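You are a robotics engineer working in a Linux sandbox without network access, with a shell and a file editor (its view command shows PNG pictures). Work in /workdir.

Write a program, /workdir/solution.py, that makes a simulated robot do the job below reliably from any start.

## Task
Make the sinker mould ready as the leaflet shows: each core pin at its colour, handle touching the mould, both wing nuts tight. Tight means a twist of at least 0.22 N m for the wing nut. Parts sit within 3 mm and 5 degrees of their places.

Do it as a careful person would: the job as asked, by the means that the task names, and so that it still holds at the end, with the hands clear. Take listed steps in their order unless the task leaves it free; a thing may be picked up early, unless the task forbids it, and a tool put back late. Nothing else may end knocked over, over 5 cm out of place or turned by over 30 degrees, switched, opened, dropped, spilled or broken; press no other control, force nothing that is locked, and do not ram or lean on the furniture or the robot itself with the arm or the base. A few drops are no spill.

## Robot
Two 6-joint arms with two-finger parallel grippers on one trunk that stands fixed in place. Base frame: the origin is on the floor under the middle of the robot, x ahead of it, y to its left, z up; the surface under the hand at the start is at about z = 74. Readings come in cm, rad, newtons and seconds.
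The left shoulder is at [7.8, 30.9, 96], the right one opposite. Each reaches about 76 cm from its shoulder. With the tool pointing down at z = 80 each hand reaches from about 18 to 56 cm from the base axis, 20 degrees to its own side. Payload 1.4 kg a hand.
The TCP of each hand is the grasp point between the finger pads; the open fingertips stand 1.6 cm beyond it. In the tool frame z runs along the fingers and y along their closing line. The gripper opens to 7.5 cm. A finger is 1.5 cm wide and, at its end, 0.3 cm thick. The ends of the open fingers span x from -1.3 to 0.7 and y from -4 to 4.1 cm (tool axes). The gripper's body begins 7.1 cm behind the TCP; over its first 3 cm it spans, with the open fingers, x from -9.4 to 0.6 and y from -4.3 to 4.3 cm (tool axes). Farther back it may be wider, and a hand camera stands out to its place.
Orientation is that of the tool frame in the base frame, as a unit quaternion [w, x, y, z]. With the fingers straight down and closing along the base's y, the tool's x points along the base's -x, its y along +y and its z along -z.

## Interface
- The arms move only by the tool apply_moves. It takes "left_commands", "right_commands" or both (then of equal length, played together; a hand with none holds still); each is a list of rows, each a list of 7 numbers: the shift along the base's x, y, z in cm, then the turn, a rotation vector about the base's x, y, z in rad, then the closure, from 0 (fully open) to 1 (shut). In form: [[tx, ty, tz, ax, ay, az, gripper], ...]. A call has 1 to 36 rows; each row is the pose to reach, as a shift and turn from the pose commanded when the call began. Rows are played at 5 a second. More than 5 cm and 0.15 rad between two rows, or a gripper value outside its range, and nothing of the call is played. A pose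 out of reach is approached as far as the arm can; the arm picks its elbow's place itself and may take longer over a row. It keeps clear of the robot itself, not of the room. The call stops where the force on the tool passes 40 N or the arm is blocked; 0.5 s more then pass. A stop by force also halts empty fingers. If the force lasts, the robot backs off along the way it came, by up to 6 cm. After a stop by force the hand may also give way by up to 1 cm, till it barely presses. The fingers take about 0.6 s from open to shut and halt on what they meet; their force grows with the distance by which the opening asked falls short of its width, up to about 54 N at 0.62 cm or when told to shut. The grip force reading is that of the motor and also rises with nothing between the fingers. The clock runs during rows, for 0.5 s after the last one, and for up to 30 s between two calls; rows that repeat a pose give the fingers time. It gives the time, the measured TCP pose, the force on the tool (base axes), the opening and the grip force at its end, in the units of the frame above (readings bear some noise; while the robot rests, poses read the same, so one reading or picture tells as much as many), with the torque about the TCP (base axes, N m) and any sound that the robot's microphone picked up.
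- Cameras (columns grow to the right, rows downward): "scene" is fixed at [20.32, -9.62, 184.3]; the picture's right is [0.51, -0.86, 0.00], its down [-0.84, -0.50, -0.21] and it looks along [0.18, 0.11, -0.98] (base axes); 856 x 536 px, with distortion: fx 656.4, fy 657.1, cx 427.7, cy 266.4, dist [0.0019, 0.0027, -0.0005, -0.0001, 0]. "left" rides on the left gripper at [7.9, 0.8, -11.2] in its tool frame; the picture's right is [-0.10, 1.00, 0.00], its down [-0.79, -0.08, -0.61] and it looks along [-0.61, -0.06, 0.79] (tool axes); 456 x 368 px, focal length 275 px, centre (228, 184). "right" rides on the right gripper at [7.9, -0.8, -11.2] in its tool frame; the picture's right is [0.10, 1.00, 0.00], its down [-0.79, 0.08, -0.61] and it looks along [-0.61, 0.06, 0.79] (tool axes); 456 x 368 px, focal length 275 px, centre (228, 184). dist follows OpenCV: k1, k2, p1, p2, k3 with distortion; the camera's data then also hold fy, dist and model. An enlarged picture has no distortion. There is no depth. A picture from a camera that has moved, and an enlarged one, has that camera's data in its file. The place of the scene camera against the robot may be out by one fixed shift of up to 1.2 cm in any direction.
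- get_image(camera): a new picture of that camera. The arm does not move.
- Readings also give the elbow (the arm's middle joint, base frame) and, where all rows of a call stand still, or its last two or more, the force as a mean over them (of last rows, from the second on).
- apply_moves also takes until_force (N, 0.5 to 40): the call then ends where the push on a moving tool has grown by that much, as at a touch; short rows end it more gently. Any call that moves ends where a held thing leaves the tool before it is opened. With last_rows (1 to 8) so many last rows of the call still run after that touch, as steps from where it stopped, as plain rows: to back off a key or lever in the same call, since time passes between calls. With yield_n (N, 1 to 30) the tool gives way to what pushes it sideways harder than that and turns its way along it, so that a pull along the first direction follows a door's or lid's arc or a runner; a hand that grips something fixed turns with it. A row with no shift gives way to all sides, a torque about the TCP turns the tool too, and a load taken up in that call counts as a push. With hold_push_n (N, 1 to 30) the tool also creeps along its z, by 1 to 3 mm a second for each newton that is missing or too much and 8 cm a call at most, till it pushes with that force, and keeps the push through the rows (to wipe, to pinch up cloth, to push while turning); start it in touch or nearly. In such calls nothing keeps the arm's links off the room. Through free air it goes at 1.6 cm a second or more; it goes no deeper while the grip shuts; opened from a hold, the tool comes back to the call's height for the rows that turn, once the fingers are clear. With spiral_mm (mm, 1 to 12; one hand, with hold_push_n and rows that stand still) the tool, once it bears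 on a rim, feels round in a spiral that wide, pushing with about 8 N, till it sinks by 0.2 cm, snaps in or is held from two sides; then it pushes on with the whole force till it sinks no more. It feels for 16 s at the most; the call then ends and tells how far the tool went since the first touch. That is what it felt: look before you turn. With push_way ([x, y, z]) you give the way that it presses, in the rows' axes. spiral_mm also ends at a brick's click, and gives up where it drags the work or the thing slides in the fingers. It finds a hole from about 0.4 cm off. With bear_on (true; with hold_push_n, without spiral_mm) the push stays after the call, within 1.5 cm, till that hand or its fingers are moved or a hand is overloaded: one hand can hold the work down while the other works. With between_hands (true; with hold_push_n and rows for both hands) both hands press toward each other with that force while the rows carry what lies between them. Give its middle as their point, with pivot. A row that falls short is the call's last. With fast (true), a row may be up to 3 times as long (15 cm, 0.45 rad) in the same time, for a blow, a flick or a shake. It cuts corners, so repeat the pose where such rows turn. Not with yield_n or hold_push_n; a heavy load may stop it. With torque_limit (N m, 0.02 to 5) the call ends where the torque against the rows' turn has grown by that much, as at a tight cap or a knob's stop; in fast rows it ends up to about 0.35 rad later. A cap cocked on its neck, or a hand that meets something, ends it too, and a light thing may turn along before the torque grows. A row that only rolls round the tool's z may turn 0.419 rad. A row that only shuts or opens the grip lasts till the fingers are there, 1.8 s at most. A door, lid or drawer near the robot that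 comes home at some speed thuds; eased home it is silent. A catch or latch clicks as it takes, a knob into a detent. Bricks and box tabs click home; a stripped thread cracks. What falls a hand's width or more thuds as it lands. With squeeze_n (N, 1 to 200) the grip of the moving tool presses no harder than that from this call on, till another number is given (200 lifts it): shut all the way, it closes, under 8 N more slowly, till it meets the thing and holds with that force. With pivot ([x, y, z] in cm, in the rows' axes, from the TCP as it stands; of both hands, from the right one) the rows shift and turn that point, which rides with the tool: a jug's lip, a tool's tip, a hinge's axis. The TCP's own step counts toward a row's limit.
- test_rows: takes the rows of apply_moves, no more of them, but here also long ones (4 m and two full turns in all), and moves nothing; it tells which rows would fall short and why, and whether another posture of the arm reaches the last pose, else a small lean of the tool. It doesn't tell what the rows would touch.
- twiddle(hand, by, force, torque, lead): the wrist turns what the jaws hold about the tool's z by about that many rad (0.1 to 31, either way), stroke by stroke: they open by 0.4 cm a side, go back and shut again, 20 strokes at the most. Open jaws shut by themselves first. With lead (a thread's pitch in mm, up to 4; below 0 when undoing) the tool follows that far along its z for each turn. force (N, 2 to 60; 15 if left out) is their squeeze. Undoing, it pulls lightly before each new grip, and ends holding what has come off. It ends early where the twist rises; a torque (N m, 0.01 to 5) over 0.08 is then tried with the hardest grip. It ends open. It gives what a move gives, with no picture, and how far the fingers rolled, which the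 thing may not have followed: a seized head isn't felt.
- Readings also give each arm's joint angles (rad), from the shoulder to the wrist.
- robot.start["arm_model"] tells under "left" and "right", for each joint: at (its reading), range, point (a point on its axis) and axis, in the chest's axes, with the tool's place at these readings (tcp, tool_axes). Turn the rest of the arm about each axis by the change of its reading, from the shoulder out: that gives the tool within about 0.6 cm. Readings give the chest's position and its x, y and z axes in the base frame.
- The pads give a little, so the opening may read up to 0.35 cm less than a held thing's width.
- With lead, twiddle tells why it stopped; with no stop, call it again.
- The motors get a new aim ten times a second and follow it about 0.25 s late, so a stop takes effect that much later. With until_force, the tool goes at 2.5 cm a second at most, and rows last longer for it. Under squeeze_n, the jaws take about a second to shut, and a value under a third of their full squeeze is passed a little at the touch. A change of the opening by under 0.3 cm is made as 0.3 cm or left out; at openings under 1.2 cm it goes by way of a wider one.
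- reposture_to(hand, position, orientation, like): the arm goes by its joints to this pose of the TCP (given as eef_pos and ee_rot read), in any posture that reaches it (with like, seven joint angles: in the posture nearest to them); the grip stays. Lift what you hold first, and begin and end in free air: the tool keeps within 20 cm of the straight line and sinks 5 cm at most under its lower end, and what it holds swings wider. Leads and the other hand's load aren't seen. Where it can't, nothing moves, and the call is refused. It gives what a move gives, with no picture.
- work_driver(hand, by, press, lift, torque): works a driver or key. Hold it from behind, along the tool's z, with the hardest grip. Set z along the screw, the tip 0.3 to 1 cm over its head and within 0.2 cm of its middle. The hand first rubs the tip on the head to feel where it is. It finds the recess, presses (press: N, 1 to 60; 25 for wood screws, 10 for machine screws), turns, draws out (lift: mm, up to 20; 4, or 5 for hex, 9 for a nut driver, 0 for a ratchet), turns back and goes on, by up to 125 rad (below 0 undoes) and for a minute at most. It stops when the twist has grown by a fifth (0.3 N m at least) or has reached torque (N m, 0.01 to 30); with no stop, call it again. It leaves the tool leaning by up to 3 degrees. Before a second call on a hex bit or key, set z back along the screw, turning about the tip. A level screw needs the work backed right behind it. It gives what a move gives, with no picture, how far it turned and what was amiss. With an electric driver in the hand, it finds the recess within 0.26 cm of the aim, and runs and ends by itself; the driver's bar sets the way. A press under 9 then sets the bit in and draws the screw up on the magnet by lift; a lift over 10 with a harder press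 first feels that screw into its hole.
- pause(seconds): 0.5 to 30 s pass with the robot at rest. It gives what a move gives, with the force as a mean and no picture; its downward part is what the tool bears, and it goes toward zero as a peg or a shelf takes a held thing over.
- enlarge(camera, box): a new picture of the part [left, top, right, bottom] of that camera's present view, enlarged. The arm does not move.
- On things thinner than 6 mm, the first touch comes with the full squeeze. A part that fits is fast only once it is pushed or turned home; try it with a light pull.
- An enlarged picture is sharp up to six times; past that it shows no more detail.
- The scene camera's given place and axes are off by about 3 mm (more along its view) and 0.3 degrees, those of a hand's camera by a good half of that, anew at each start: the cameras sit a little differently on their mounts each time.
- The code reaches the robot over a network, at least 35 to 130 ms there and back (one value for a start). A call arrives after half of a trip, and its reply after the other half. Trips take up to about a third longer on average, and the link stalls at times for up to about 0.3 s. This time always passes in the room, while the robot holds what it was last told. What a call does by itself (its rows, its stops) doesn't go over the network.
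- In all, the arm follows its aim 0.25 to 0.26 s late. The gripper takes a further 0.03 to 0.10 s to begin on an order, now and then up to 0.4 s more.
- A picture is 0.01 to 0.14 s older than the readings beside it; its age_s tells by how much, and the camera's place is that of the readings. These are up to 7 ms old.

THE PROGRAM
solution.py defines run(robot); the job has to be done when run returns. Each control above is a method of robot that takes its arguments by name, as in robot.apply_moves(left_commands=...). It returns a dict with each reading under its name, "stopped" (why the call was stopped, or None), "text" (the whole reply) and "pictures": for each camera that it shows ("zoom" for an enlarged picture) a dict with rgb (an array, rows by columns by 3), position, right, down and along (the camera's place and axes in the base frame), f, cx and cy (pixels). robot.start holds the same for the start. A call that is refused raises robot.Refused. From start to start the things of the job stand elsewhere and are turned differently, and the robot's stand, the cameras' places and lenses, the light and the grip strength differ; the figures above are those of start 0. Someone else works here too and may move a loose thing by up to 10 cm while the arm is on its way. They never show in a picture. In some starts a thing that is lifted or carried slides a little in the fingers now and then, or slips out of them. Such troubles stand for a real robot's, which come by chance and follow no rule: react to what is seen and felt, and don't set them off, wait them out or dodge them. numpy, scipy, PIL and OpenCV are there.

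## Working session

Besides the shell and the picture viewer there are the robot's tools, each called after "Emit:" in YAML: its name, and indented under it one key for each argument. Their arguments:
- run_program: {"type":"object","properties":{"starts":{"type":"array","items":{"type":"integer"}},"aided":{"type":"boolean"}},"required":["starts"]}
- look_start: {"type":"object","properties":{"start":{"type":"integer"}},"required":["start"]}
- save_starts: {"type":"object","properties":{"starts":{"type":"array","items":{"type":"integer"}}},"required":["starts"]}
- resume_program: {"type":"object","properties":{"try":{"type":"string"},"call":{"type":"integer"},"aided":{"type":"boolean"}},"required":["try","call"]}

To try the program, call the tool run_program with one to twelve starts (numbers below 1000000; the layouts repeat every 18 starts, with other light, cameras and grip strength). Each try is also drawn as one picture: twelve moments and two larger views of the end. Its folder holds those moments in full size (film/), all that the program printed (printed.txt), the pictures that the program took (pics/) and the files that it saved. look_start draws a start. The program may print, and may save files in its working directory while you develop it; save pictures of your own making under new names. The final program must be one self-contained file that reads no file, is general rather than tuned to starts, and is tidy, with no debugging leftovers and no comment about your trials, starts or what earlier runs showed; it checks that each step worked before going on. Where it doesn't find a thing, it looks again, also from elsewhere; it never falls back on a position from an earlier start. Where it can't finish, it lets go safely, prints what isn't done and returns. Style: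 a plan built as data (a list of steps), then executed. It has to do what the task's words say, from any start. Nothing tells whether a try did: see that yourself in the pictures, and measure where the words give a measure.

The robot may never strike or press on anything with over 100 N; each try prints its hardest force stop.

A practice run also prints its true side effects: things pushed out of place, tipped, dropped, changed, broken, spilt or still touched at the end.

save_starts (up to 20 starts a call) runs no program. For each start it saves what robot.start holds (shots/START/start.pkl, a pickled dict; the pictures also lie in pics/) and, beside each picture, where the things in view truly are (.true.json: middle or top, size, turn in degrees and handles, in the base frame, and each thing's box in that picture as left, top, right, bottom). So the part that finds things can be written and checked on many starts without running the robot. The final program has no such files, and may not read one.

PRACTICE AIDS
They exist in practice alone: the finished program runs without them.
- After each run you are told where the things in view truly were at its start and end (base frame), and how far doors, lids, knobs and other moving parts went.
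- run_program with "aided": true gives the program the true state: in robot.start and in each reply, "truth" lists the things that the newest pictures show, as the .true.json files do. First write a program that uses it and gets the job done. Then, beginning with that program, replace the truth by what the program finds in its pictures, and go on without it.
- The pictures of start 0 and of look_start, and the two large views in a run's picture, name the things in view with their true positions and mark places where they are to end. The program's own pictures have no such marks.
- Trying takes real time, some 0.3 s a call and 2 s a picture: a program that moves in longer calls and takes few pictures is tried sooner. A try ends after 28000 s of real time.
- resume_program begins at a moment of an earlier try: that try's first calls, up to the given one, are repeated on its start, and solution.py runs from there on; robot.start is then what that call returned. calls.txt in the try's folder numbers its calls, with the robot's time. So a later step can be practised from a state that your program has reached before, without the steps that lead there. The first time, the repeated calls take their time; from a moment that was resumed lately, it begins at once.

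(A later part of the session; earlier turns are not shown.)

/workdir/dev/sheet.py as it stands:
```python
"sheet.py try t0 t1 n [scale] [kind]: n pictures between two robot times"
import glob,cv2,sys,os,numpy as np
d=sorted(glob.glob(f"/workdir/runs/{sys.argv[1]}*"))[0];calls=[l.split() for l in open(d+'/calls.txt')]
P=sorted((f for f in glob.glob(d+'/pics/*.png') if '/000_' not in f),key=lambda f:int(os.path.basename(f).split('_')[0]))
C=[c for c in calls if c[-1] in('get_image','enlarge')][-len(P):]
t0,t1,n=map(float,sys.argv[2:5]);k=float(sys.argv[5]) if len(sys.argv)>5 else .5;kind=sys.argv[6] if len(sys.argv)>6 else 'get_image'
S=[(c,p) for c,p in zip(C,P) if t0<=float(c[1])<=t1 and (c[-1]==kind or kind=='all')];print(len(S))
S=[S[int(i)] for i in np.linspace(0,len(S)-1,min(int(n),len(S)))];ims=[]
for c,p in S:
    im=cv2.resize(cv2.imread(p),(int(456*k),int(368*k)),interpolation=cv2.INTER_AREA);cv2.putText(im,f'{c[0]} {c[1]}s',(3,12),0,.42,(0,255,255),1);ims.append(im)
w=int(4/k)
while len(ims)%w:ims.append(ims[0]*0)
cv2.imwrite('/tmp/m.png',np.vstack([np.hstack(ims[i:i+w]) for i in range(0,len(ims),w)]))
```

View /tmp/m.png

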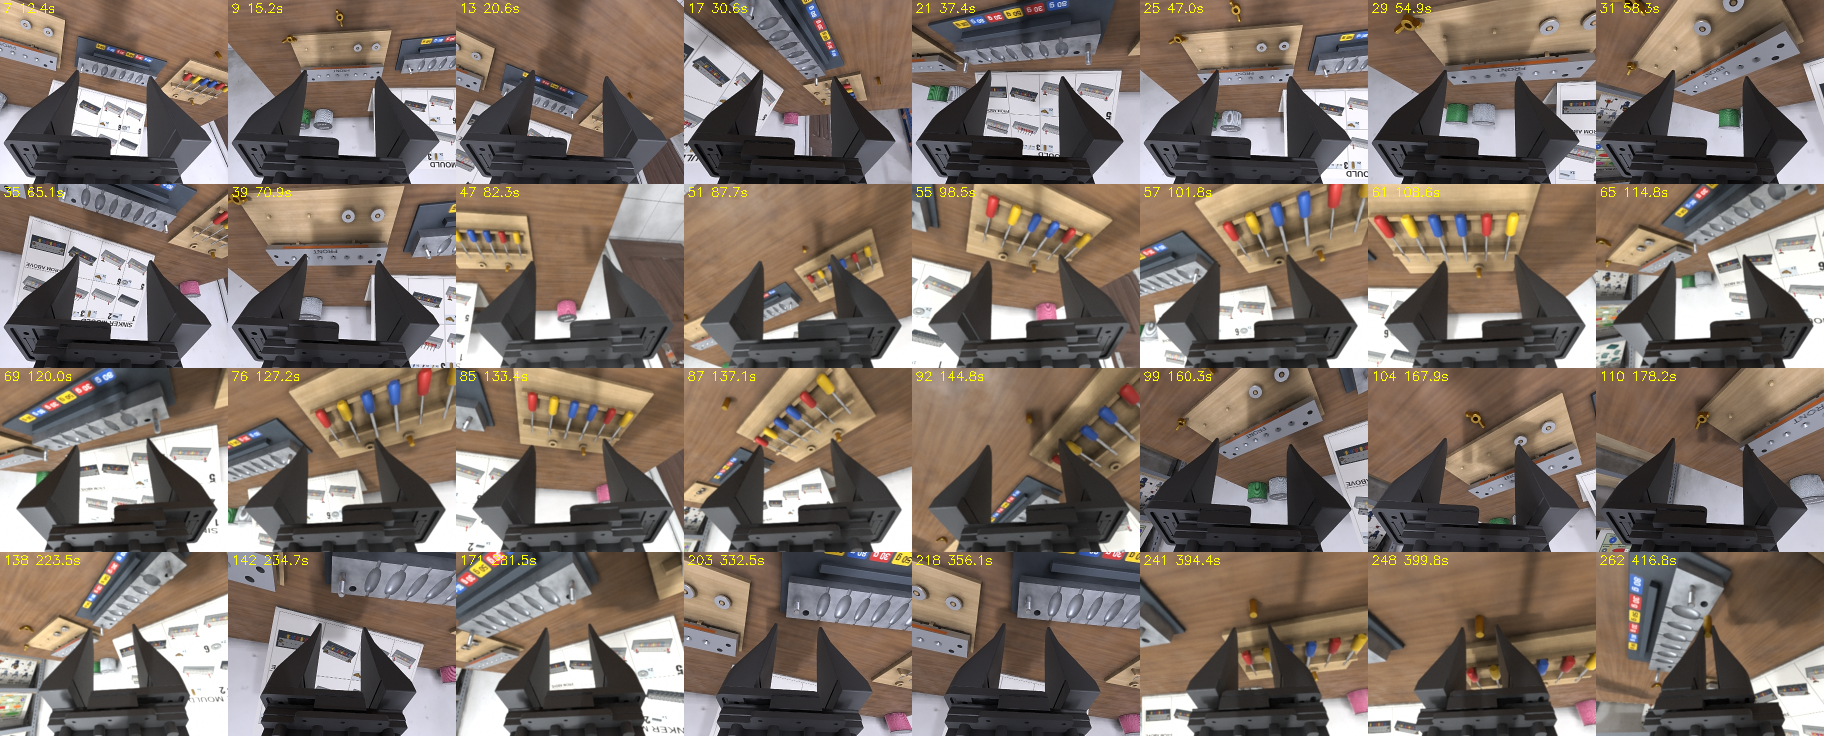

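```bash
cd /workdir/dev; python sheet.py 078_start643 440 900 48 0.5; grep -n "" ../runs/078_start643/calls.txt | awk '$2>440 && $2<900' | awk '{printf "%s:%s ", $2, substr($NF,1,3)}' | fold -w 200 | head -30
```

```text
79
440.5:app 440.7:get 440.8:enl 440.9:enl 442.4:app 443.7:app 444.9:app 446.7:app 454.6:app 454.7:get 454.8:enl 455.0:enl 455.1:get 455.3:enl 455.4:enl 457.1:app 458.3:app 459.6:app 460.8:app 462.3:app 
462.4:get 462.5:enl 462.7:enl 464.0:app 465.4:app 465.5:get 465.6:enl 465.8:enl 467.1:app 468.3:app 468.4:get 468.6:enl 468.8:enl 470.0:app 471.3:app 472.5:app 472.6:get 472.7:enl 472.9:enl 474.4:app 
475.6:app 476.9:app 478.7:app 486.5:app 486.6:get 486.8:enl 486.9:enl 487.8:app 489.2:app 491.4:app 492.3:rep 492.4:get 492.6:enl 497.8:app 498.0:get 498.1:enl 500.0:app 501.3:app 502.5:app 502.7:get 
502.8:enl 504.5:app 505.8:app 505.9:get 506.1:enl 507.4:app 508.6:app 509.8:app 511.1:app 512.3:app 513.5:app 514.8:app 516.0:app 517.5:app 519.9:app 520.0:get 520.2:enl 525.5:app 525.6:get 525.7:enl 
525.9:enl 527.7:app 528.9:app 530.2:app 531.4:app 532.6:app 534.0:app 535.2:app 536.5:app 537.7:app 537.8:get 538.0:enl 538.1:enl 540.3:app 541.6:app 542.9:app 544.1:app 545.7:app 546.9:app 548.4:app 
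549.6:app 550.8:app 551.0:get 551.1:enl 551.3:enl 552.9:app 554.3:app 556.1:app 557.0:app 558.4:app 560.1:app 566.1:app 567.0:rep 571.0:app 571.1:get 571.3:enl 574.8:app 574.9:get 575.1:enl 579.8:app 
579.9:get 583.2:app 583.3:get 586.8:app 587.0:get 587.1:enl 590.5:app 590.7:get 590.8:enl 595.5:app 595.6:get 595.8:enl 597.5:app 598.7:app 600.0:app 601.2:app 601.3:get 601.6:enl 603.3:app 603.4:get 
603.5:enl 604.8:app 606.2:app 607.6:app 610.2:app 610.4:get 610.5:enl 613.0:app 613.1:get 613.2:enl 613.4:enl 615.3:app 616.5:app 616.7:get 616.8:enl 617.0:enl 618.2:app 619.5:app 620.7:app 620.8:get 
621.0:enl 621.1:enl 622.4:app 623.6:app 624.9:app 626.1:app 627.4:app 628.6:app 629.8:app 631.1:app 631.2:get 631.3:enl 631.5:enl 633.0:app 634.2:app 635.5:app 636.7:app 637.9:app 639.2:app 640.4:app 
640.5:get 640.6:enl 640.8:enl 642.1:app 643.3:app 645.2:app 653.0:app 653.1:get 653.3:enl 653.5:enl 654.4:app 655.8:app 658.0:app 658.9:rep 659.0:get 659.2:enl 663.6:app 664.5:rep 668.7:app 668.8:get 
669.0:enl 670.9:app 672.1:app 672.3:get 672.4:enl 674.1:app 675.3:app 675.5:get 675.6:enl 676.9:app 678.1:app 679.4:app 680.6:app 681.8:app 683.1:app 684.3:app 685.5:app 687.0:app 689.4:app 689.5:get 
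689.7:enl 693.8:app 693.9:get 694.0:enl 694.2:enl 696.0:app 697.3:app 698.5:app 699.8:app 699.9:get 700.0:enl 700.2:enl 701.5:app 701.6:get 701.7:enl 701.9:enl 703.1:app 703.3:get 703.5:enl 703.6:enl 
704.9:app 706.1:app 706.3:get 706.4:enl 706.5:enl 708.4:app 716.3:app 716.4:get 716.5:enl 716.7:enl 718.8:app 718.9:get 719.0:enl 719.2:enl 720.1:app 721.5:app 723.8:app 724.6:rep 724.8:get 724.9:enl 
729.4:app 729.5:get 729.7:enl 731.7:app 733.0:app 733.1:get 733.3:enl 735.0:app 735.1:get 735.2:enl 736.5:app 737.7:app 739.0:app 740.2:app 741.5:app 742.7:app 743.9:app 745.2:app 746.6:app 749.0:app 
749.2:get 749.3:enl 753.8:app 753.9:get 754.1:enl 754.3:enl 756.2:app 757.4:app 758.6:app 759.9:app 760.0:get 760.1:enl 760.3:enl 761.6:app 761.7:get 761.9:enl 762.0:enl 763.9:app 771.7:app 771.9:get 
772.0:enl 772.2:enl 774.3:app 774.4:get 774.5:enl 774.7:enl 775.6:app 777.0:app 779.3:app 780.1:rep 780.3:get 780.4:enl 785.4:app 785.5:get 785.7:enl 787.5:app 787.7:get 787.8:enl 789.5:app 789.6:get 
789.8:enl 791.1:app 792.3:app 793.5:app 794.8:app 796.2:app 798.6:app 798.8:get 798.9:enl 803.8:app 803.9:get 804.1:enl 804.2:enl 805.9:app 807.2:app 808.4:app 809.7:app 809.8:get 809.9:enl 810.1:enl 
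811.4:app 811.5:get 811.6:enl 812.0:enl 814.0:app 821.8:app 821.9:get 822.0:enl 822.2:enl 824.3:app 824.5:get 824.6:enl 824.8:enl 825.7:app 827.1:app 829.3:app 830.2:rep 830.3:get 830.5:enl 834.0:app 
834.1:get 834.3:enl 838.1:app 838.3:get 838.5:enl 840.5:app 841.8:app 843.0:app 843.1:get 843.3:enl 845.0:app 845.1:get 845.2:enl 846.5:app 847.8:app 849.2:app 851.7:app 851.8:get 851.9:enl 856.0:app 
856.1:get 856.3:enl 856.4:enl 858.3:app 859.6:app 860.9:app 862.1:app 863.4:app 864.8:app 866.0:app 867.2:app 867.4:get 867.5:enl 867.6:enl 869.0:app 869.1:get 869.2:enl 869.4:enl 870.7:app 871.9:app 
872.0:get 872.1:enl 872.3:enl 874.2:app 882.0:app 882.2:get 882.3:enl 882.4:enl 884.5:app 884.6:get 884.8:enl 884.9:enl 885.8:app 887.2:app 889.5:app 890.3:rep 890.5:get 890.6:enl 894.1:app 894.3:get 
894.4:enl 898.8:app 898.9:get 899.1:enl 
```

View /tmp/m.png

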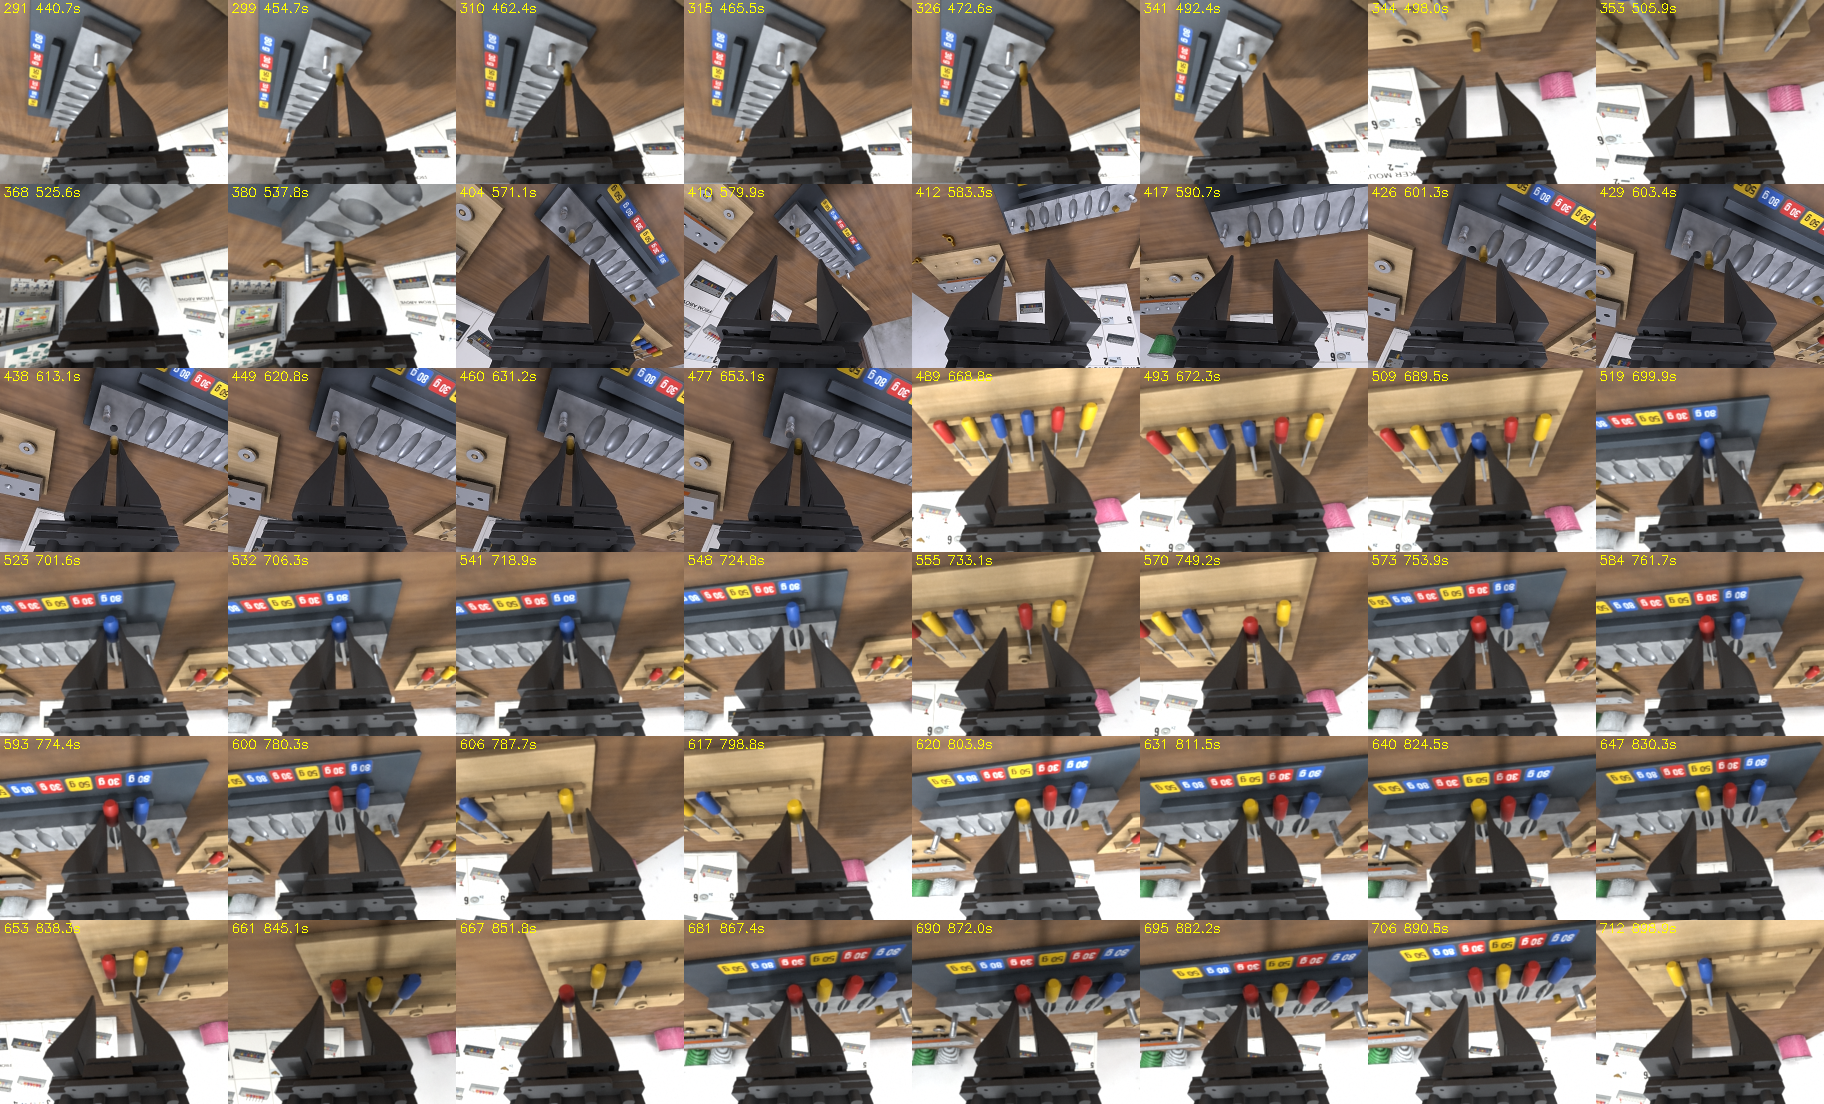

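```bash
cd /workdir/dev; python sheet.py 078_start643 519 575 12 1.0 all; cat t56.py; ./r t56.py 078_start643 519 575; cat t60.py
```

```text
14
"t56 try from to: joint angles behind the wide pictures of a try"
import sys,glob,os,json
from core import *
d=glob.glob(f'/workdir/runs/{sys.argv[1]}*')[0];calls=[l.split() for l in open(d+'/calls.txt')]
P=sorted((f for f in glob.glob(d+'/pics/*.png') if '/000_' not in f),key=lambda f:int(os.path.basename(f).split('_')[0]))
C=[c for c in calls if c[-1] in('get_image','enlarge')][-len(P):]
def cam(j):
    U,_,V=np.linalg.svd(np.array([j['right'],j['down'],j['along']]).T);return frame(j['position'],U@V)
import pickle
for c,p in zip(C,P):
    if c[-1]=='get_image' and int(sys.argv[2])<=int(c[0])<=int(sys.argv[3]):
        hand=os.path.basename(p).split('_')[1].split('.')[0];s=SIDE[hand]
        j=json.load(open(p[:-4]+'.json'))
        lens=cam(dict(position=[7.9,.8*s,-11.2],right=[-.1*s,1,0],down=[-.79,-.08*s,-.61],along=[-.61,-.06*s,.79]))
        T=cam(j)@inv(lens);q=inverse(hand,T)[0];J=jacobian(hand,q);J[:3]/=100
        F=np.linalg.inv(J.T)@np.diag(FRICTION*STIFFNESS)
        print(c[0],hand,T[:3,3].round(1),np.degrees(q).round(0),'lean %.0f'%deg(tilt_of(T@FLIP)),'F %.0f'%max(norm(F[:3]@np.array(sg)) for sg in itertools.product((-1,1),repeat=6)))
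        S=gripper_skin(7.5);W=apply(T,S[:,:3]);d=np.c_[W[:,0]-16.5,W[:,2]-85];print('      plate',(np.linalg.norm(np.maximum(d,0),axis=1)+np.minimum(d.max(1),0)-S[:,3]).min().round(1),apply(T,(7.9,0,-11.2)).round(1))
519 left [41.7 -5.2 79.2] [-44.  53. -20. -49.   7. -43.] lean 17 F 22
      plate 12.9 [31.  -4.3 87.7]
523 left [41.6 -5.4 79.2] [-44.  53. -20. -49.   7. -43.] lean 17 F 22
      plate 12.8 [30.9 -4.4 87.8]
527 left [41.6 -5.3 79.2] [-44.  53. -19. -49.   7. -42.] lean 17 F 22
      plate 12.8 [30.9 -4.3 87.7]
532 left [41.6 -5.3 79.3] [-44.  53. -20. -49.   7. -42.] lean 17 F 22
      plate 12.8 [31.  -4.3 87.8]
537 left [41.7 -5.2 78.7] [-44.  54. -20. -49.   8. -42.] lean 17 F 22
      plate 12.7 [31.  -4.3 87.2]
541 left [42.1 -5.  78.9] [-43.  53. -20. -49.   8. -42.] lean 17 F 22
      plate 13.0 [31.3 -4.2 87.3]
548 left [41.7 -5.  81.4] [-44.  52. -23. -44.   8. -42.] lean 16 F 24
      plate 13.6 [31.  -4.2 90. ]
551 left [56.8 25.8 82.2] [ -4.  51. -22. -49.  -1.  -5.] lean 20 F 23
      plate 27.5 [45.6 26.1 90.1]
555 left [56.9 25.1 80.5] [ -4.  52. -21. -52.  -2.  -4.] lean 20 F 23
      plate 27.2 [45.6 25.8 88.3]
558 left [56.7 25.5 79.1] [ -4.  53. -19. -55.  -1.  -5.] lean 20 F 22
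      plate 26.8 [45.4 26.  86.9]
570 left [56.6 25.4 81. ] [ -4.  52. -21. -50.  -2.  -5.] lean 20 F 23
      plate 27.2 [45.4 25.9 89. ]
573 left [41.5 -8.3 81. ] [-46.  57. -32. -40.   8. -44.] lean 17 F 28
      plate 13.2 [30.8 -7.2 89.5]
"planning for nuts that lie about, with and without the body rule"
import sys,os
os.chdir('/tmp')
exec(open('/workdir/dev/core.py').read());exec(open('/workdir/dev/common.py').read())
class R:start=None
B=load(R(),Job,'/workdir/runs/'+sys.argv[1]);print(B.mould.T[:3,3])
nb=near_body;rng=np.random.default_rng(int(sys.argv[2]));K=KINDS['nut'];plan=make_plan(['red','red','blue','blue','yellow','yellow'])
step=[s for s in plan if s.title=='right nut on its stud'][0];B.parts=[p for p in B.parts if p.home]
seats=[(B.mould.T@step.seat@t,0) for t in SPINS]
for i in range(int(sys.argv[3])):
    while True:
        at=vec(rng.uniform(26,56),rng.uniform(-55,10),TABLE)
        if min(s.distances(T,at[None]+.5*EZ,5)[0] for s,T in B.obstacles())>3.5:break
    k=rng.integers(1,5);T=standing(NUT,rot(EZ*rng.uniform(0,6.3))@K.rests[k][:3,:3],at);p=B.add_part('nut',T,spread_of(.1,1));o=[]
    for rule in (lambda *a:False,nb):
        near_body=rule;t=time.time()
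        try:
            r=B.plan_route('nut',seats)[1];m=r.move
            o.append(f'{r.cost:5.1f} {m.arm.hand[0]} w{m.width:.1f} near {int(nb(m.arm.hand,m.pick))}{int(nb(m.arm.hand,m.goal@inv(T)@m.pick))} stop {None if r.stop is None else r.stop[:2,3].round()} {time.time()-t:.0f}s')
        except Trouble:o.append('NONE')
    B.parts.remove(p);print(at[:2].round(),k,' | '.join(o),flush=True)
```

View /tmp/m.png

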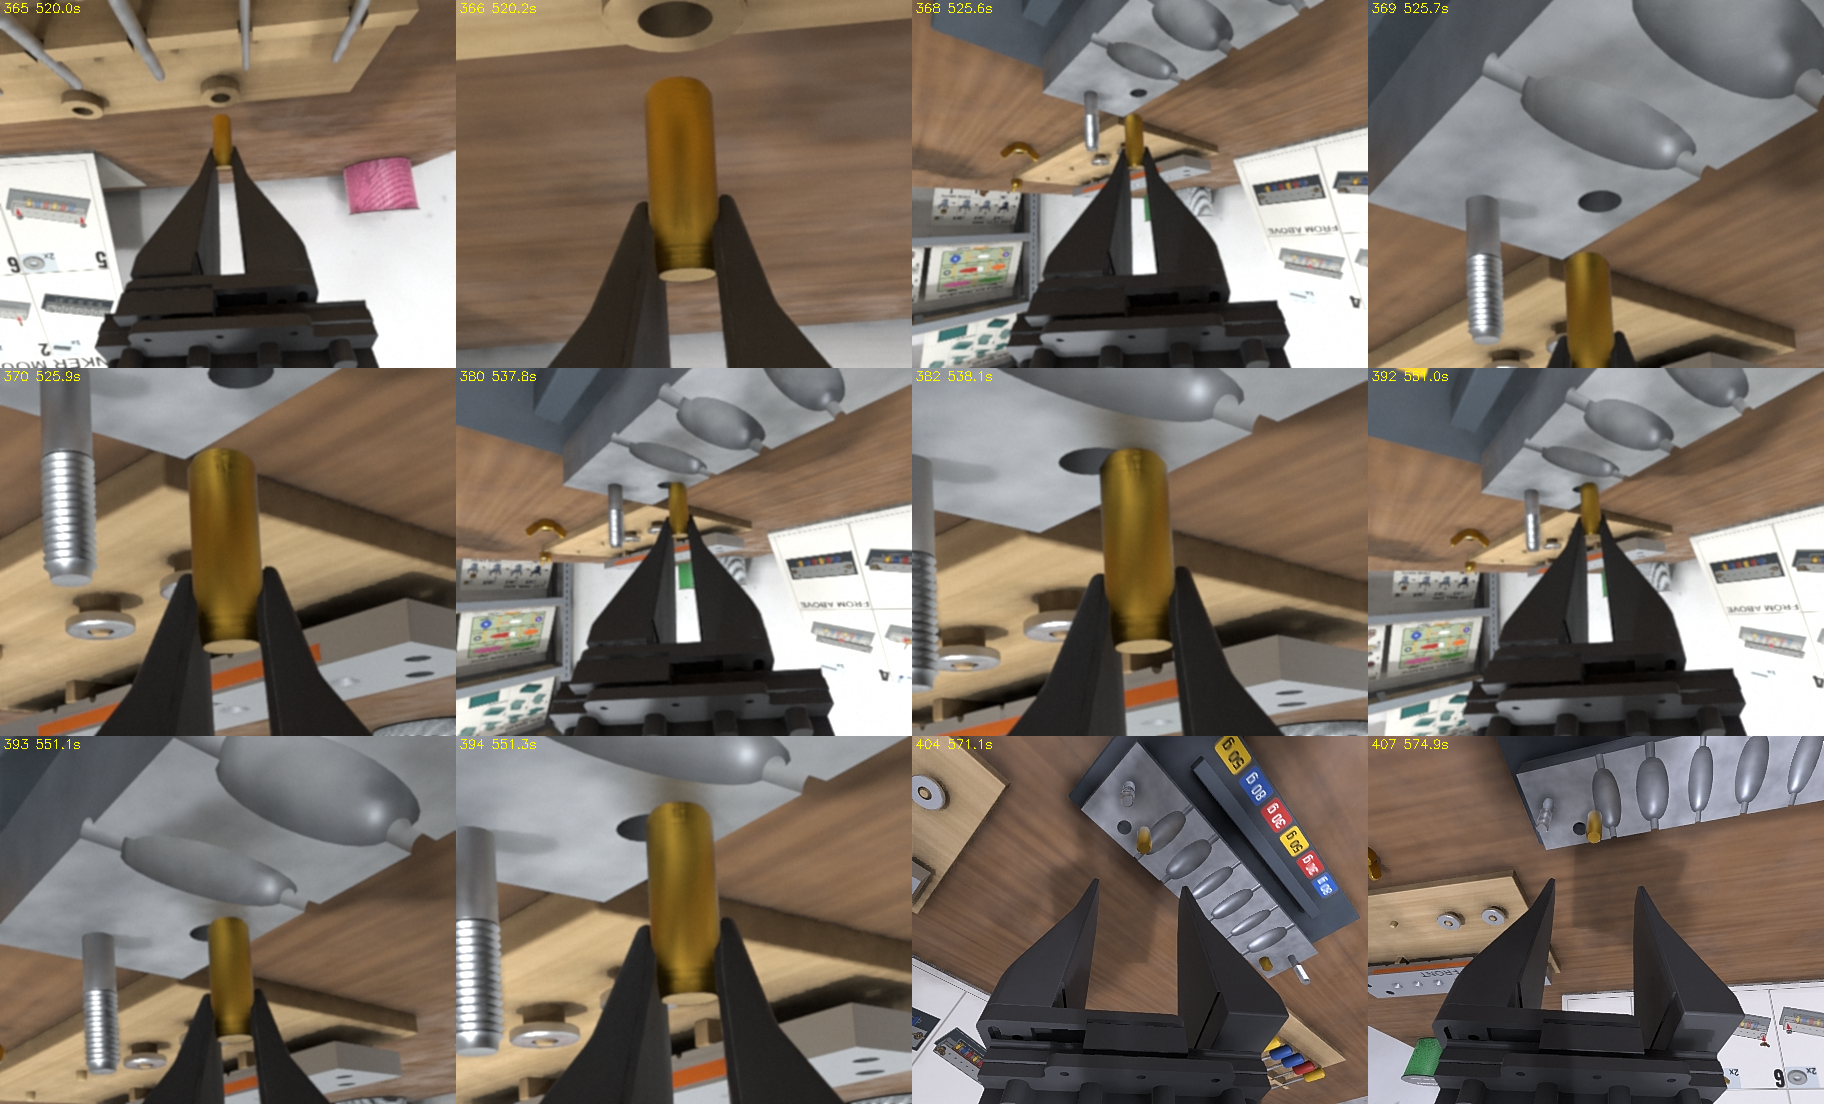

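```bash
cd /workdir/dev; ./r t56.py 078_start643 290 410; grep -n "def strain" -B22 -A32 p*.py | cut -c1-200; grep -n "def gripper_skin" -A32 p*.py | cut -c1-200
```

```text
291 left [48.1 -2.3 81.5] [-36.  57. -33. -44.  -9.  21.] lean 21 F 28
      plate 23.3 [42.3  7.6 89.1]
299 left [47.9 -2.4 80.9] [-36.  58. -32. -44. -10.  22.] lean 21 F 28
      plate 23.3 [42.4  7.7 88.5]
302 left [47.9 -2.4 80.9] [-36.  58. -32. -44. -10.  22.] lean 21 F 28
      plate 23.3 [42.4  7.7 88.5]
310 left [48.2 -2.7 81.3] [-36.  58. -33. -44. -10.  22.] lean 22 F 29
      plate 23.6 [42.7  7.4 88.8]
315 left [48.1 -2.8 81.3] [-36.  58. -33. -44. -10.  21.] lean 22 F 29
      plate 23.4 [42.5  7.3 88.7]
320 left [48.  -2.9 81.4] [-36.  58. -33. -44. -10.  21.] lean 22 F 29
      plate 23.3 [42.4  7.2 88.8]
326 left [48.1 -2.6 81.4] [-36.  58. -33. -44. -10.  21.] lean 22 F 29
      plate 23.3 [42.4  7.3 88.9]
334 left [47.9 -2.6 80.4] [-37.  59. -33. -45. -10.  22.] lean 21 F 28
      plate 23.2 [42.4  7.4 88. ]
341 left [47.9 -2.5 83.1] [-36.  58. -38. -38. -10.  22.] lean 20 F 32
      plate 23.7 [42.5  7.4 90.9]
344 left [67.8 24.3 83.6] [ -5.  55. -24. -78.   1.  -3.] lean 46 F 24
      plate 35.2 [54.3 24.9 85.7]
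349 left [67.7 24.1 81.5] [ -5.  57. -23. -80.   1.  -4.] lean 46 F 23
      plate 35.1 [54.2 24.8 83.7]
353 left [67.6 24.3 80.1] [ -5.  58. -21. -83.   1.  -4.] lean 46 F 23
      plate 34.4 [54.  24.8 82.1]
365 left [67.7 24.3 82. ] [ -5.  57. -23. -80.   1.  -4.] lean 46 F 24
      plate 35.1 [54.2 24.8 84.1]
368 left [ 47.2 -22.1  83.7] [-52.  70. -53. -64.   2.  -5.] lean 47 F 51
      plate 18.2 [ 38.  -12.1  85.7]
380 left [ 47.9 -21.9  82. ] [-51.  70. -48. -70.   2.  -6.] lean 48 F 42
      plate 18.7 [ 38.5 -12.1  83.7]
392 left [ 48.  -22.2  81.9] [-51.  75. -59. -62.   1.  -3.] lean 46 F 69
      plate 19.2 [ 39.  -12.1  84. ]
404 right [ 48.5 -19.8  85.8] [ 16.  50. -30. -21.  -0. -24.] lean 1 F 27
      plate 25.3 [ 42.3 -24.9  96.9]
407 right [ 48.4 -19.9  85.7] [ 13.  41. -13. -36.  -5.  29.] lean 10 F 21
      plate 22.3 [ 39.1 -17.1  95.4]
410 right [ 43.1 -24.6  96.9] [  9.  23. -11. -20.   5. -32.] lean 10 F 20
      plate 25.8 [ 35.8 -31.1 106.5]
p70_parts.py-129-    z = rot(-closing * lean) @ down
p70_parts.py-130-    s, c = abs(math.sin(lean)), math.cos(lean)
p70_parts.py-131-    x = max(0.0, FINGER_FRONT - depth / (s + c)) * min(1.0, abs(lean) / rad(20))
p70_parts.py-132-    in_tool = vec(math.copysign(x, lean), 0, FINGER[0, 0] - (depth - (FINGER_FRONT - x) * s) / c)
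p70_parts.py-133-    R = np.array([np.cross(closing, z), closing, z]).T
p70_parts.py-134-    return frame(point - R @ in_tool, R)
p70_parts.py-135-
p70_parts.py-136-
p70_parts.py-137-def way_out(T):
p70_parts.py-138-    """The steepest way up that leads along the fingers' faces."""
p70_parts.py-139-    return unit(EZ - T[:3, 1] * T[2, 1])
p70_parts.py-140-
p70_parts.py-141-
p70_parts.py-142-def near_body(hand, T):
p70_parts.py-143-    """Whether the hand comes near the plate that carries the arms, or near the foot of its own arm."""
p70_parts.py-144-    if T[0, 3] > PLATE_EDGE[0] + 30:
p70_parts.py-145-        return False
p70_parts.py-146-    P = apply(T, gripper_skin(JAWS)[:, :3])
p70_parts.py-147-    plate, foot = np.maximum(P[:, ::2] - PLATE_EDGE, 0), (P - shoulder(hand))[:, :2]
p70_parts.py-148-    return min(np.hypot(*plate.T).min(), np.hypot(*foot.T).min() - FOOT) < 2
p70_parts.py-149-
p70_parts.py-150-
p70_parts.py:151:def strain(arm, T):
p70_parts.py-152-    """How awkward a tool frame is for the arm; infinite where it can't take it."""
p70_parts.py-153-    q = inverse(arm.hand, T)[0]
p70_parts.py-154-    if q[2] < rad(-62):
p70_parts.py-155-        return math.inf
p70_parts.py-156-    q = q - arm.error()
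p70_parts.py-157-    if (q < LOWEST + 0.05).any() or (q > HIGHEST - 0.02).any() or q[2] < rad(-55) or near_body(arm.hand, T):
p70_parts.py-158-        return math.inf
p70_parts.py-159-    return (max(0, -25 - deg(q[2])) / 17) ** 2 + (tilt_of(T @ FLIP) / rad(35)) ** 2 + (q[5] / rad(110)) ** 4 + (q[4] / rad(50)) ** 2
p70_parts.py-160-
p70_parts.py-161-
p70_parts.py-162-def clearance(T, width, things, floor=TABLE):
p70_parts.py-163-    """The least distance of the hand from the table and from (shape, frame) pairs."""
p70_parts.py-164-    skin = gripper_skin(round(width, 1))
p70_parts.py-165-    P = apply(T, skin[:, :3])
p70_parts.py-166-    least = P[:, 2] - floor
p70_parts.py-167-    low = P[:, 2] < TABLE + 9
p70_parts.py-168-    for shape, at in things:
p70_parts.py-169-        if norm(at[:3, 3] - T[:3, 3]) < shape.radius + 16:
p70_parts.py-170-            least[low] = np.minimum(least[low], shape.distances(at, P[low]))
p70_parts.py-171-    return float((least - skin[:, 3]).min())
p70_parts.py-172-
p70_parts.py-173-
p70_parts.py-174-def crowding(T, width, things, spare):
p70_parts.py-175-    """The cost of the hand's nearness to things, and the opening to use: the widest that has as much room."""
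p70_parts.py-176-    options = []
p70_parts.py-177-    for extra in spare:
p70_parts.py-178-        opening = min(width + extra, JAWS)
p70_parts.py-179-        room = clearance(T, opening, things)
p70_parts.py-180-        options.append((math.inf if room < -0.04 else 3 * max(0.0, 0.4 - room) + 0.4 * (spare[0] - extra), opening))
p70_parts.py-181-        if room > 0.4:
p70_parts.py-182-            break
p70_parts.py-183-    return min(options)
p40_shapes.py:130:def gripper_skin(width):
p40_shapes.py-131-    """Points all over the hand, its camera and wrist, each with the extra room that it wants."""
p40_shapes.py-132-    points = []
p40_shapes.py-133-    for z in np.r_[np.arange(1.6, -1.2, -0.25), np.arange(-1.5, -7, -0.6)]:
p40_shapes.py-134-        back, thick = (np.interp(-z, -FINGER[:, 0], FINGER[:, i]) for i in (1, 2))
p40_shapes.py-135-        for x in np.linspace(back, FINGER_FRONT, int((FINGER_FRONT - back) / (0.25 if z > -1.2 else 0.6)) + 2):
p40_shapes.py-136-            points += [(x, s * (width / 2 + y), z, 0) for s in (-1, 1) for y in (0, thick)]
p40_shapes.py-137-    for x in np.linspace(-2.65, -9.4, 12):  # The brackets that carry the fingers.
p40_shapes.py-138-        z = np.interp(x, (-9.4, -4.8, -2.65), (-4.9, -3.2, -1.14))
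p40_shapes.py-139-        points += [(x, s * (width / 2 + y), z, 0.1) for s in (-1, 1) for y in (0, np.interp(-z, -FINGER[:, 0], FINGER[:, 2]))]
p40_shapes.py-140-    for xs, ys, zs in (((-9.4, 0.6), (-5.5, 5.5), (-10, -7.1)), ((6.6, 9.2), (-2, 2), (-12.7, -9.9)), ((-9, 0), (-4, 4), (-26, -14))):
p40_shapes.py-141-        points += [(x, y, z, 0.5) for x in np.linspace(*xs, 6) for y in np.linspace(*ys, 6) for z in zs]
p40_shapes.py-142-    return np.array(points)
p40_shapes.py-143-
p40_shapes.py-144-
p40_shapes.py-145-MOULD, TOP, PIN_BOARD, NUT, LEAFLET = make_mould(), make_top(), make_pin_board(), make_nut(), make_leaflet()
p40_shapes.py-146-CLAMP_BOARD, BARE_BOARD = make_clamp_board(3), make_clamp_board(8.5)  # With the top on it, and without.
p40_shapes.py-147-LABELS, STRIPE = Shape([box((-9, 9), (-7.6, -6), (-2.2, -2.18))]), Shape([box((-9, 9), (-2.82, -2.8), (0.55, 1.25))])
p40_shapes.py-148-HANDLE_ROW = [turned([(-3.2, 0.85), (0, 0.85)], vec(x, -2.8, 0), EY, n=12) for x in GROOVES]
p40_shapes.py-149-CLOSED_MOULD = Shape(MOULD.solids + TOP.solids + HANDLE_ROW, [m for m in (*MOULD.marks, *TOP.marks) if m[2] != 0])  # The seam hardly shows.
p40_shapes.py-150-PINS = {colour: make_pin(r) for colour, r in SHAFTS.items()}
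p40_shapes.py-151-DOWEL = Shape([turned([(-1.4, 0.41), (-1.17, 0.5), (1.17, 0.5), (1.4, 0.41)], look=BRASS)],
p40_shapes.py-152-              ring(1.4 * EZ, 0.41, weight=0.7) + ring(-1.4 * EZ, 0.41, weight=0.7, normal=-EZ))
p40_shapes.py-153-WASHER = Shape([turned([(-0.2, 1.04), (-0.14, 1.1), (0.14, 1.1), (0.2, 1.04)])],
p40_shapes.py-154-               [row for s in (-1, 1) for r, z, n in ((0.44, 0.2, 28), (1.07, 0.17, 64)) for row in ring(s * z * EZ, r, n=n, normal=s * EZ)])
```

```bash
cd /workdir/dev; grep -n "def plan_route" -A62 p*.py | cut -c1-200; sed -n 150,190p p70_parts.py; cat common.py; ls /workdir/runs | grep -E "start(625|607|589|571|553)"
```

```text
p90_hands.py:26:    def plan_route(self, name, seats):
p90_hands.py-27-        """The loose part of this name that is easiest to bring to one of the seats, and its route."""
p90_hands.py-28-        arms, best = list(self.arms.values()), (None, None)
p90_hands.py-29-        for stops in (0, 1, 2):
p90_hands.py-30-            for part in self.loose(name) if best[1] is None or (stops == 1 and best[1].cost > STOP + 2) else []:
p90_hands.py-31-                bound = best[1].cost if best[1] else math.inf
p90_hands.py-32-                route = best_route(arms, part.kind, part.T, seats, self.free_spots(part), self.obstacles(part), stops, bound)
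p90_hands.py-33-                best = (part, route) if route else best
p90_hands.py-34-        if best[1] is None:
p90_hands.py-35-            raise Trouble('neither arm can bring the %s to its place' % name)
p90_hands.py-36-        return best
p90_hands.py-37-
p90_hands.py-38-    def fetch(self, name, seats):
p90_hands.py-39-        """Takes up a part of this name so that it can be brought to one of the seats, and gives that move.
p90_hands.py-40-
p90_hands.py-41-        On the way the part may be put on the table, to be stood up or left to the other arm."""
p90_hands.py-42-        for _ in range(4):
p90_hands.py-43-            if not self.loose(name):
p90_hands.py-44-                self.hunt(name, self.last_seen, 1)
p90_hands.py-45-            if not self.loose(name):
p90_hands.py-46-                raise Trouble('a %s could not be found' % name)
p90_hands.py-47-            part, route = self.plan_route(name, seats)
p90_hands.py-48-            self.pick(part, route.move)
p90_hands.py-49-            if route.stop is None:
p90_hands.py-50-                return route.move
p90_hands.py-51-            self.set_down(route.move.arm, route.move.goal, route.move.release, route.stop)
p90_hands.py-52-        raise Trouble('the %s does not lie as it should' % name)
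p90_hands.py-53-
p90_hands.py-54-    def grasp(self, part, move):
p90_hands.py-55-        """Shuts the fingers on the part as the move says."""
p90_hands.py-56-        arm, held = move.arm, inv(move.pick) @ part.T
p90_hands.py-57-        out = way_out(move.pick)
p90_hands.py-58-        clear = (apply(part.T, part.shape.points) @ out).max() - (apply(move.pick, arm.gripper()[0].points) @ out).min() + 0.4
p90_hands.py-59-        arm.closure = 1 - move.opening / JAWS
p90_hands.py-60-        arm.failed.append(move.pick)
p90_hands.py-61-        self.travel(arm, shifted(move.pick, max(HOVER, clear + 1) * out))
p90_hands.py-62-        for height, across, along in ((clear, 0.1, 0.3), (0.35, 0.25, 0.2), (0, 0.1, 0.1)):
p90_hands.py-63-            self.look(arm)
p90_hands.py-64-            if not self.observe(arm, part, 0.9 if height == clear else 0.3) and not part.confirmed:
p90_hands.py-65-                raise Astray('the %s is not where it was' % part.name)
p90_hands.py-66-            target = part.T @ inv(held)
p90_hands.py-67-            if clearance(target, move.opening, self.obstacles(part)) < -0.25:
p90_hands.py-68-                raise Trouble('there is no room for the fingers at the %s' % part.name)
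p90_hands.py-69-            if height:
p90_hands.py-70-                arm.line_to(shifted(target, height * out), 0.8)
p90_hands.py-71-            arm.settle(shifted(target, height * out), EZ, across, along, 2.5)
p90_hands.py-72-        for height in (0.1, 0.2):  # Fingertips that drag on something come again from above.
p90_hands.py-73-            if norm(apply(target, EZ) - apply(arm.tool(), EZ)) > 0.25 + height:
p90_hands.py-74-                arm.line_to(shifted(target, 0.7 * out), 0.5, free=False)
p90_hands.py-75-                arm.settle(shifted(target, height * out), EZ, 0.1, 0.1, 2.5)
p90_hands.py-76-        if norm(apply(target, EZ) - apply(arm.tool(), EZ)) > 0.6:
p90_hands.py-77-            raise Trouble('the fingers cannot get to the %s' % part.name)
p90_hands.py-78-        arm.grip(0)
p90_hands.py-79-        if not -0.45 < arm.width - move.width < 0.25:
p90_hands.py-80-            width = arm.width
p90_hands.py-81-            self.let_go(arm, move.opening)
p90_hands.py-82-            raise Astray('the fingers closed to %.1f cm on the %s' % (width, part.name))
p90_hands.py-83-        arm.failed.pop()
p90_hands.py-84-        self.holding, self.held, self.span = part, self.gripped(inv(arm.tool()) @ part.T, held), move.width
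p90_hands.py-85-        part.confirmed = False
p90_hands.py-86-        self.wobble = spread_of((0.08, 0.03, 0.08), (1, 3, 2))
p90_hands.py-87-
p90_hands.py-88-    def pick(self, part, move):

def strain(arm, T):
    """How awkward a tool frame is for the arm; infinite where it can't take it."""
    q = inverse(arm.hand, T)[0]
    if q[2] < rad(-62):
        return math.inf
    q = q - arm.error()
    if (q < LOWEST + 0.05).any() or (q > HIGHEST - 0.02).any() or q[2] < rad(-55) or near_body(arm.hand, T):
        return math.inf
    return (max(0, -25 - deg(q[2])) / 17) ** 2 + (tilt_of(T @ FLIP) / rad(35)) ** 2 + (q[5] / rad(110)) ** 4 + (q[4] / rad(50)) ** 2


def clearance(T, width, things, floor=TABLE):
    """The least distance of the hand from the table and from (shape, frame) pairs."""
    skin = gripper_skin(round(width, 1))
    P = apply(T, skin[:, :3])
    least = P[:, 2] - floor
    low = P[:, 2] < TABLE + 9
    for shape, at in things:
        if norm(at[:3, 3] - T[:3, 3]) < shape.radius + 16:
            least[low] = np.minimum(least[low], shape.distances(at, P[low]))
    return float((least - skin[:, 3]).min())


def crowding(T, width, things, spare):
    """The cost of the hand's nearness to things, and the opening to use: the widest that has as much room."""
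    options = []
    for extra in spare:
        opening = min(width + extra, JAWS)
        room = clearance(T, opening, things)
        options.append((math.inf if room < -0.04 else 3 * max(0.0, 0.4 - room) + 0.4 * (spare[0] - extra), opening))
        if room > 0.4:
            break
    return min(options)


Move = namedtuple('Move', 'cost arm pick width opening goal release')
HOVER = 3.5


def placings(arm, held, goals, width, things):
import pickle,time,traceback
np.set_printoptions(precision=2,suppress=True,linewidth=170)
exec(open('/workdir/dev/dbg.py').read())
def stock(B,right=True):
    for a in B.arms.values(): a.resync();B.park(a)
    for h,F in(('right',(B.mould,B.clamp_board)),('left',(B.pin_board,))):
        a=B.arms[h];P=B.survey(a,SURVEY)
        for f in F:
            ok=B.locate(f,a,P);log(f.name,ok,f.T[:2,3],round(deg(yaw_of(f.T)),1));B.calibrate(a,f)
        if h=='right': B.labels=B.read_labels();B.stock_clamps()
        else: B.calibrate(a,B.mould);B.stock_pins()
    B.hunt('dowel',2,B.pin_board.T[:3,3]);B.hunt('nut',2,B.clamp_board.T[:3,3])
    for p in B.parts:log(p.name,p.middle().round(1),round(deg(tilt_of(p.T))),round(deg(yaw_of(p.T))))
class Pk(pickle.Pickler):
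    def persistent_id(s,o):
        if o is STATE.get('robot'):return 'robot'
        return CONST.get(id(o))
def consts():
    c={'MOULD':MOULD,'PB':PIN_BOARD,'CB':CLAMP_BOARD}
    for k,v in KINDS.items():c['k'+k]=v;c['s'+k]=v.shape
    return c
CONST={id(v):k for k,v in consts().items()}
def save(B,tag=''):
    STATE['robot']=B.robot;V=[(a,a.__dict__.pop('wide',0),a.__dict__.pop('views',0),a.__dict__.pop('reply')) for a in B.arms.values()]
    Pk(open(f"ck{STATE['calls']}.pkl",'wb')).dump((B.__dict__|{'arms':{h:a.__dict__ for h,a in B.arms.items()}},B.active and B.active.hand) if 0 else plain(B));log('CHECKPOINT',tag)
    for a,w,v,r in V:a.wide,a.views,a.reply=w,v,r
def plain(B):
    fx=list(B.fixtures)
    return dict(x=B.belief.x,P=B.belief.P,arms={h:{k:v for k,v in a.__dict__.items() if k not in('robot','belief','seen')} for h,a in B.arms.items()},
      parts=[dict(p.__dict__,anchor=fx.index(p.anchor)) for p in B.parts],active=B.active and B.active.hand,holding=B.holding and B.parts.index(B.holding),
      rest={k:v for k,v in B.__dict__.items() if k not in('robot','belief','arms','mould','pin_board','clamp_board','fixtures','parts','active','holding','done','plan')},calls=STATE['calls'],done={t:B.parts.index(p) if p in B.parts else -1 for t,p in getattr(B,'done',{}).items()})
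def load(robot,cls,f):
    class U(pickle.Unpickler):
        def persistent_load(s,k):return consts()[k]
    d=U(open(f,'rb')).load();st=robot.start;robot.start=pickle.load(open('/workdir/shots/0/start.pkl','rb'));B=cls(robot);robot.start=st
    B.belief.x,B.belief.P=d['x'],d['P'];STATE['calls']=d['calls']
    for h,a in B.arms.items():a.__dict__.update(d['arms'][h]);a.failed=getattr(a,'failed',[])
    for f in B.fixtures:f.found=True
    for q in d['parts']:
        p=Part.__new__(Part);p.confirmed=False;p.__dict__.update(q);p.anchor=B.fixtures[q['anchor']];B.parts.append(p)
    B.active=B.arms.get(d['active']);B.holding=None if d['holding'] is None else B.parts[d['holding']];B.__dict__.update(d['rest']);B.done={t:B.parts[i] if i>=0 else B.mould for t,i in d.get('done',{}).items()}
    if 'origin' in B.__dict__:
        B.origins={f.name:f.T for f in B.fixtures}|{'mould':B.origin};B.leaflet=B.origin@frame((0,17,-3))
    if any(p.name=='top' and norm(gap(p.T,B.clamp_board.T@TOP_REST)[:3])>2 for p in B.parts):B.top_is_off()
    B.mould.closed=any(p.name=='top' for p in B.done.values())
    return B
def tru(name,B=None,near=None):
    "true centre in the true mould frame"
    if not STATE['truth0']:return ''
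    tr=STATE['truth'];m=([t for t in tr if t['name']=='sinker mould'] or [STATE['mould']])[0];M=flat(*m['centre'][:2],77,rad(m['yaw']))@frame((0,2.1,0))
    return [(apply(inv(M),t['centre']).round(2).tolist(),t['tilt'],round(t['yaw']-m['yaw'])) for t in tr if name in t['name'] and norm(apply(inv(M),t['centre']))<16]
def mv(m): return m and f'{m.arm.hand} cost {m.cost:.1f} lean {deg(tilt_of(m.pick@FLIP)):.0f} w {m.width:.1f} open {m.opening:.1f} rel {m.release:.1f} goal lean {deg(tilt_of(m.goal@inv(inv(m.pick)@m.part)@FLIP)) if 0 else 0}'
def where(B,a): 
    T=inv(B.mould.T)@a.tool()@B.held;return f'{T[:3,3]} z-axis {T[:3,2]} F {a.force}'
066_start553
066_start571
067_start571
068_start571
069_start571
070_start571
071_start571
072_start571
073_start607
077_start625
```

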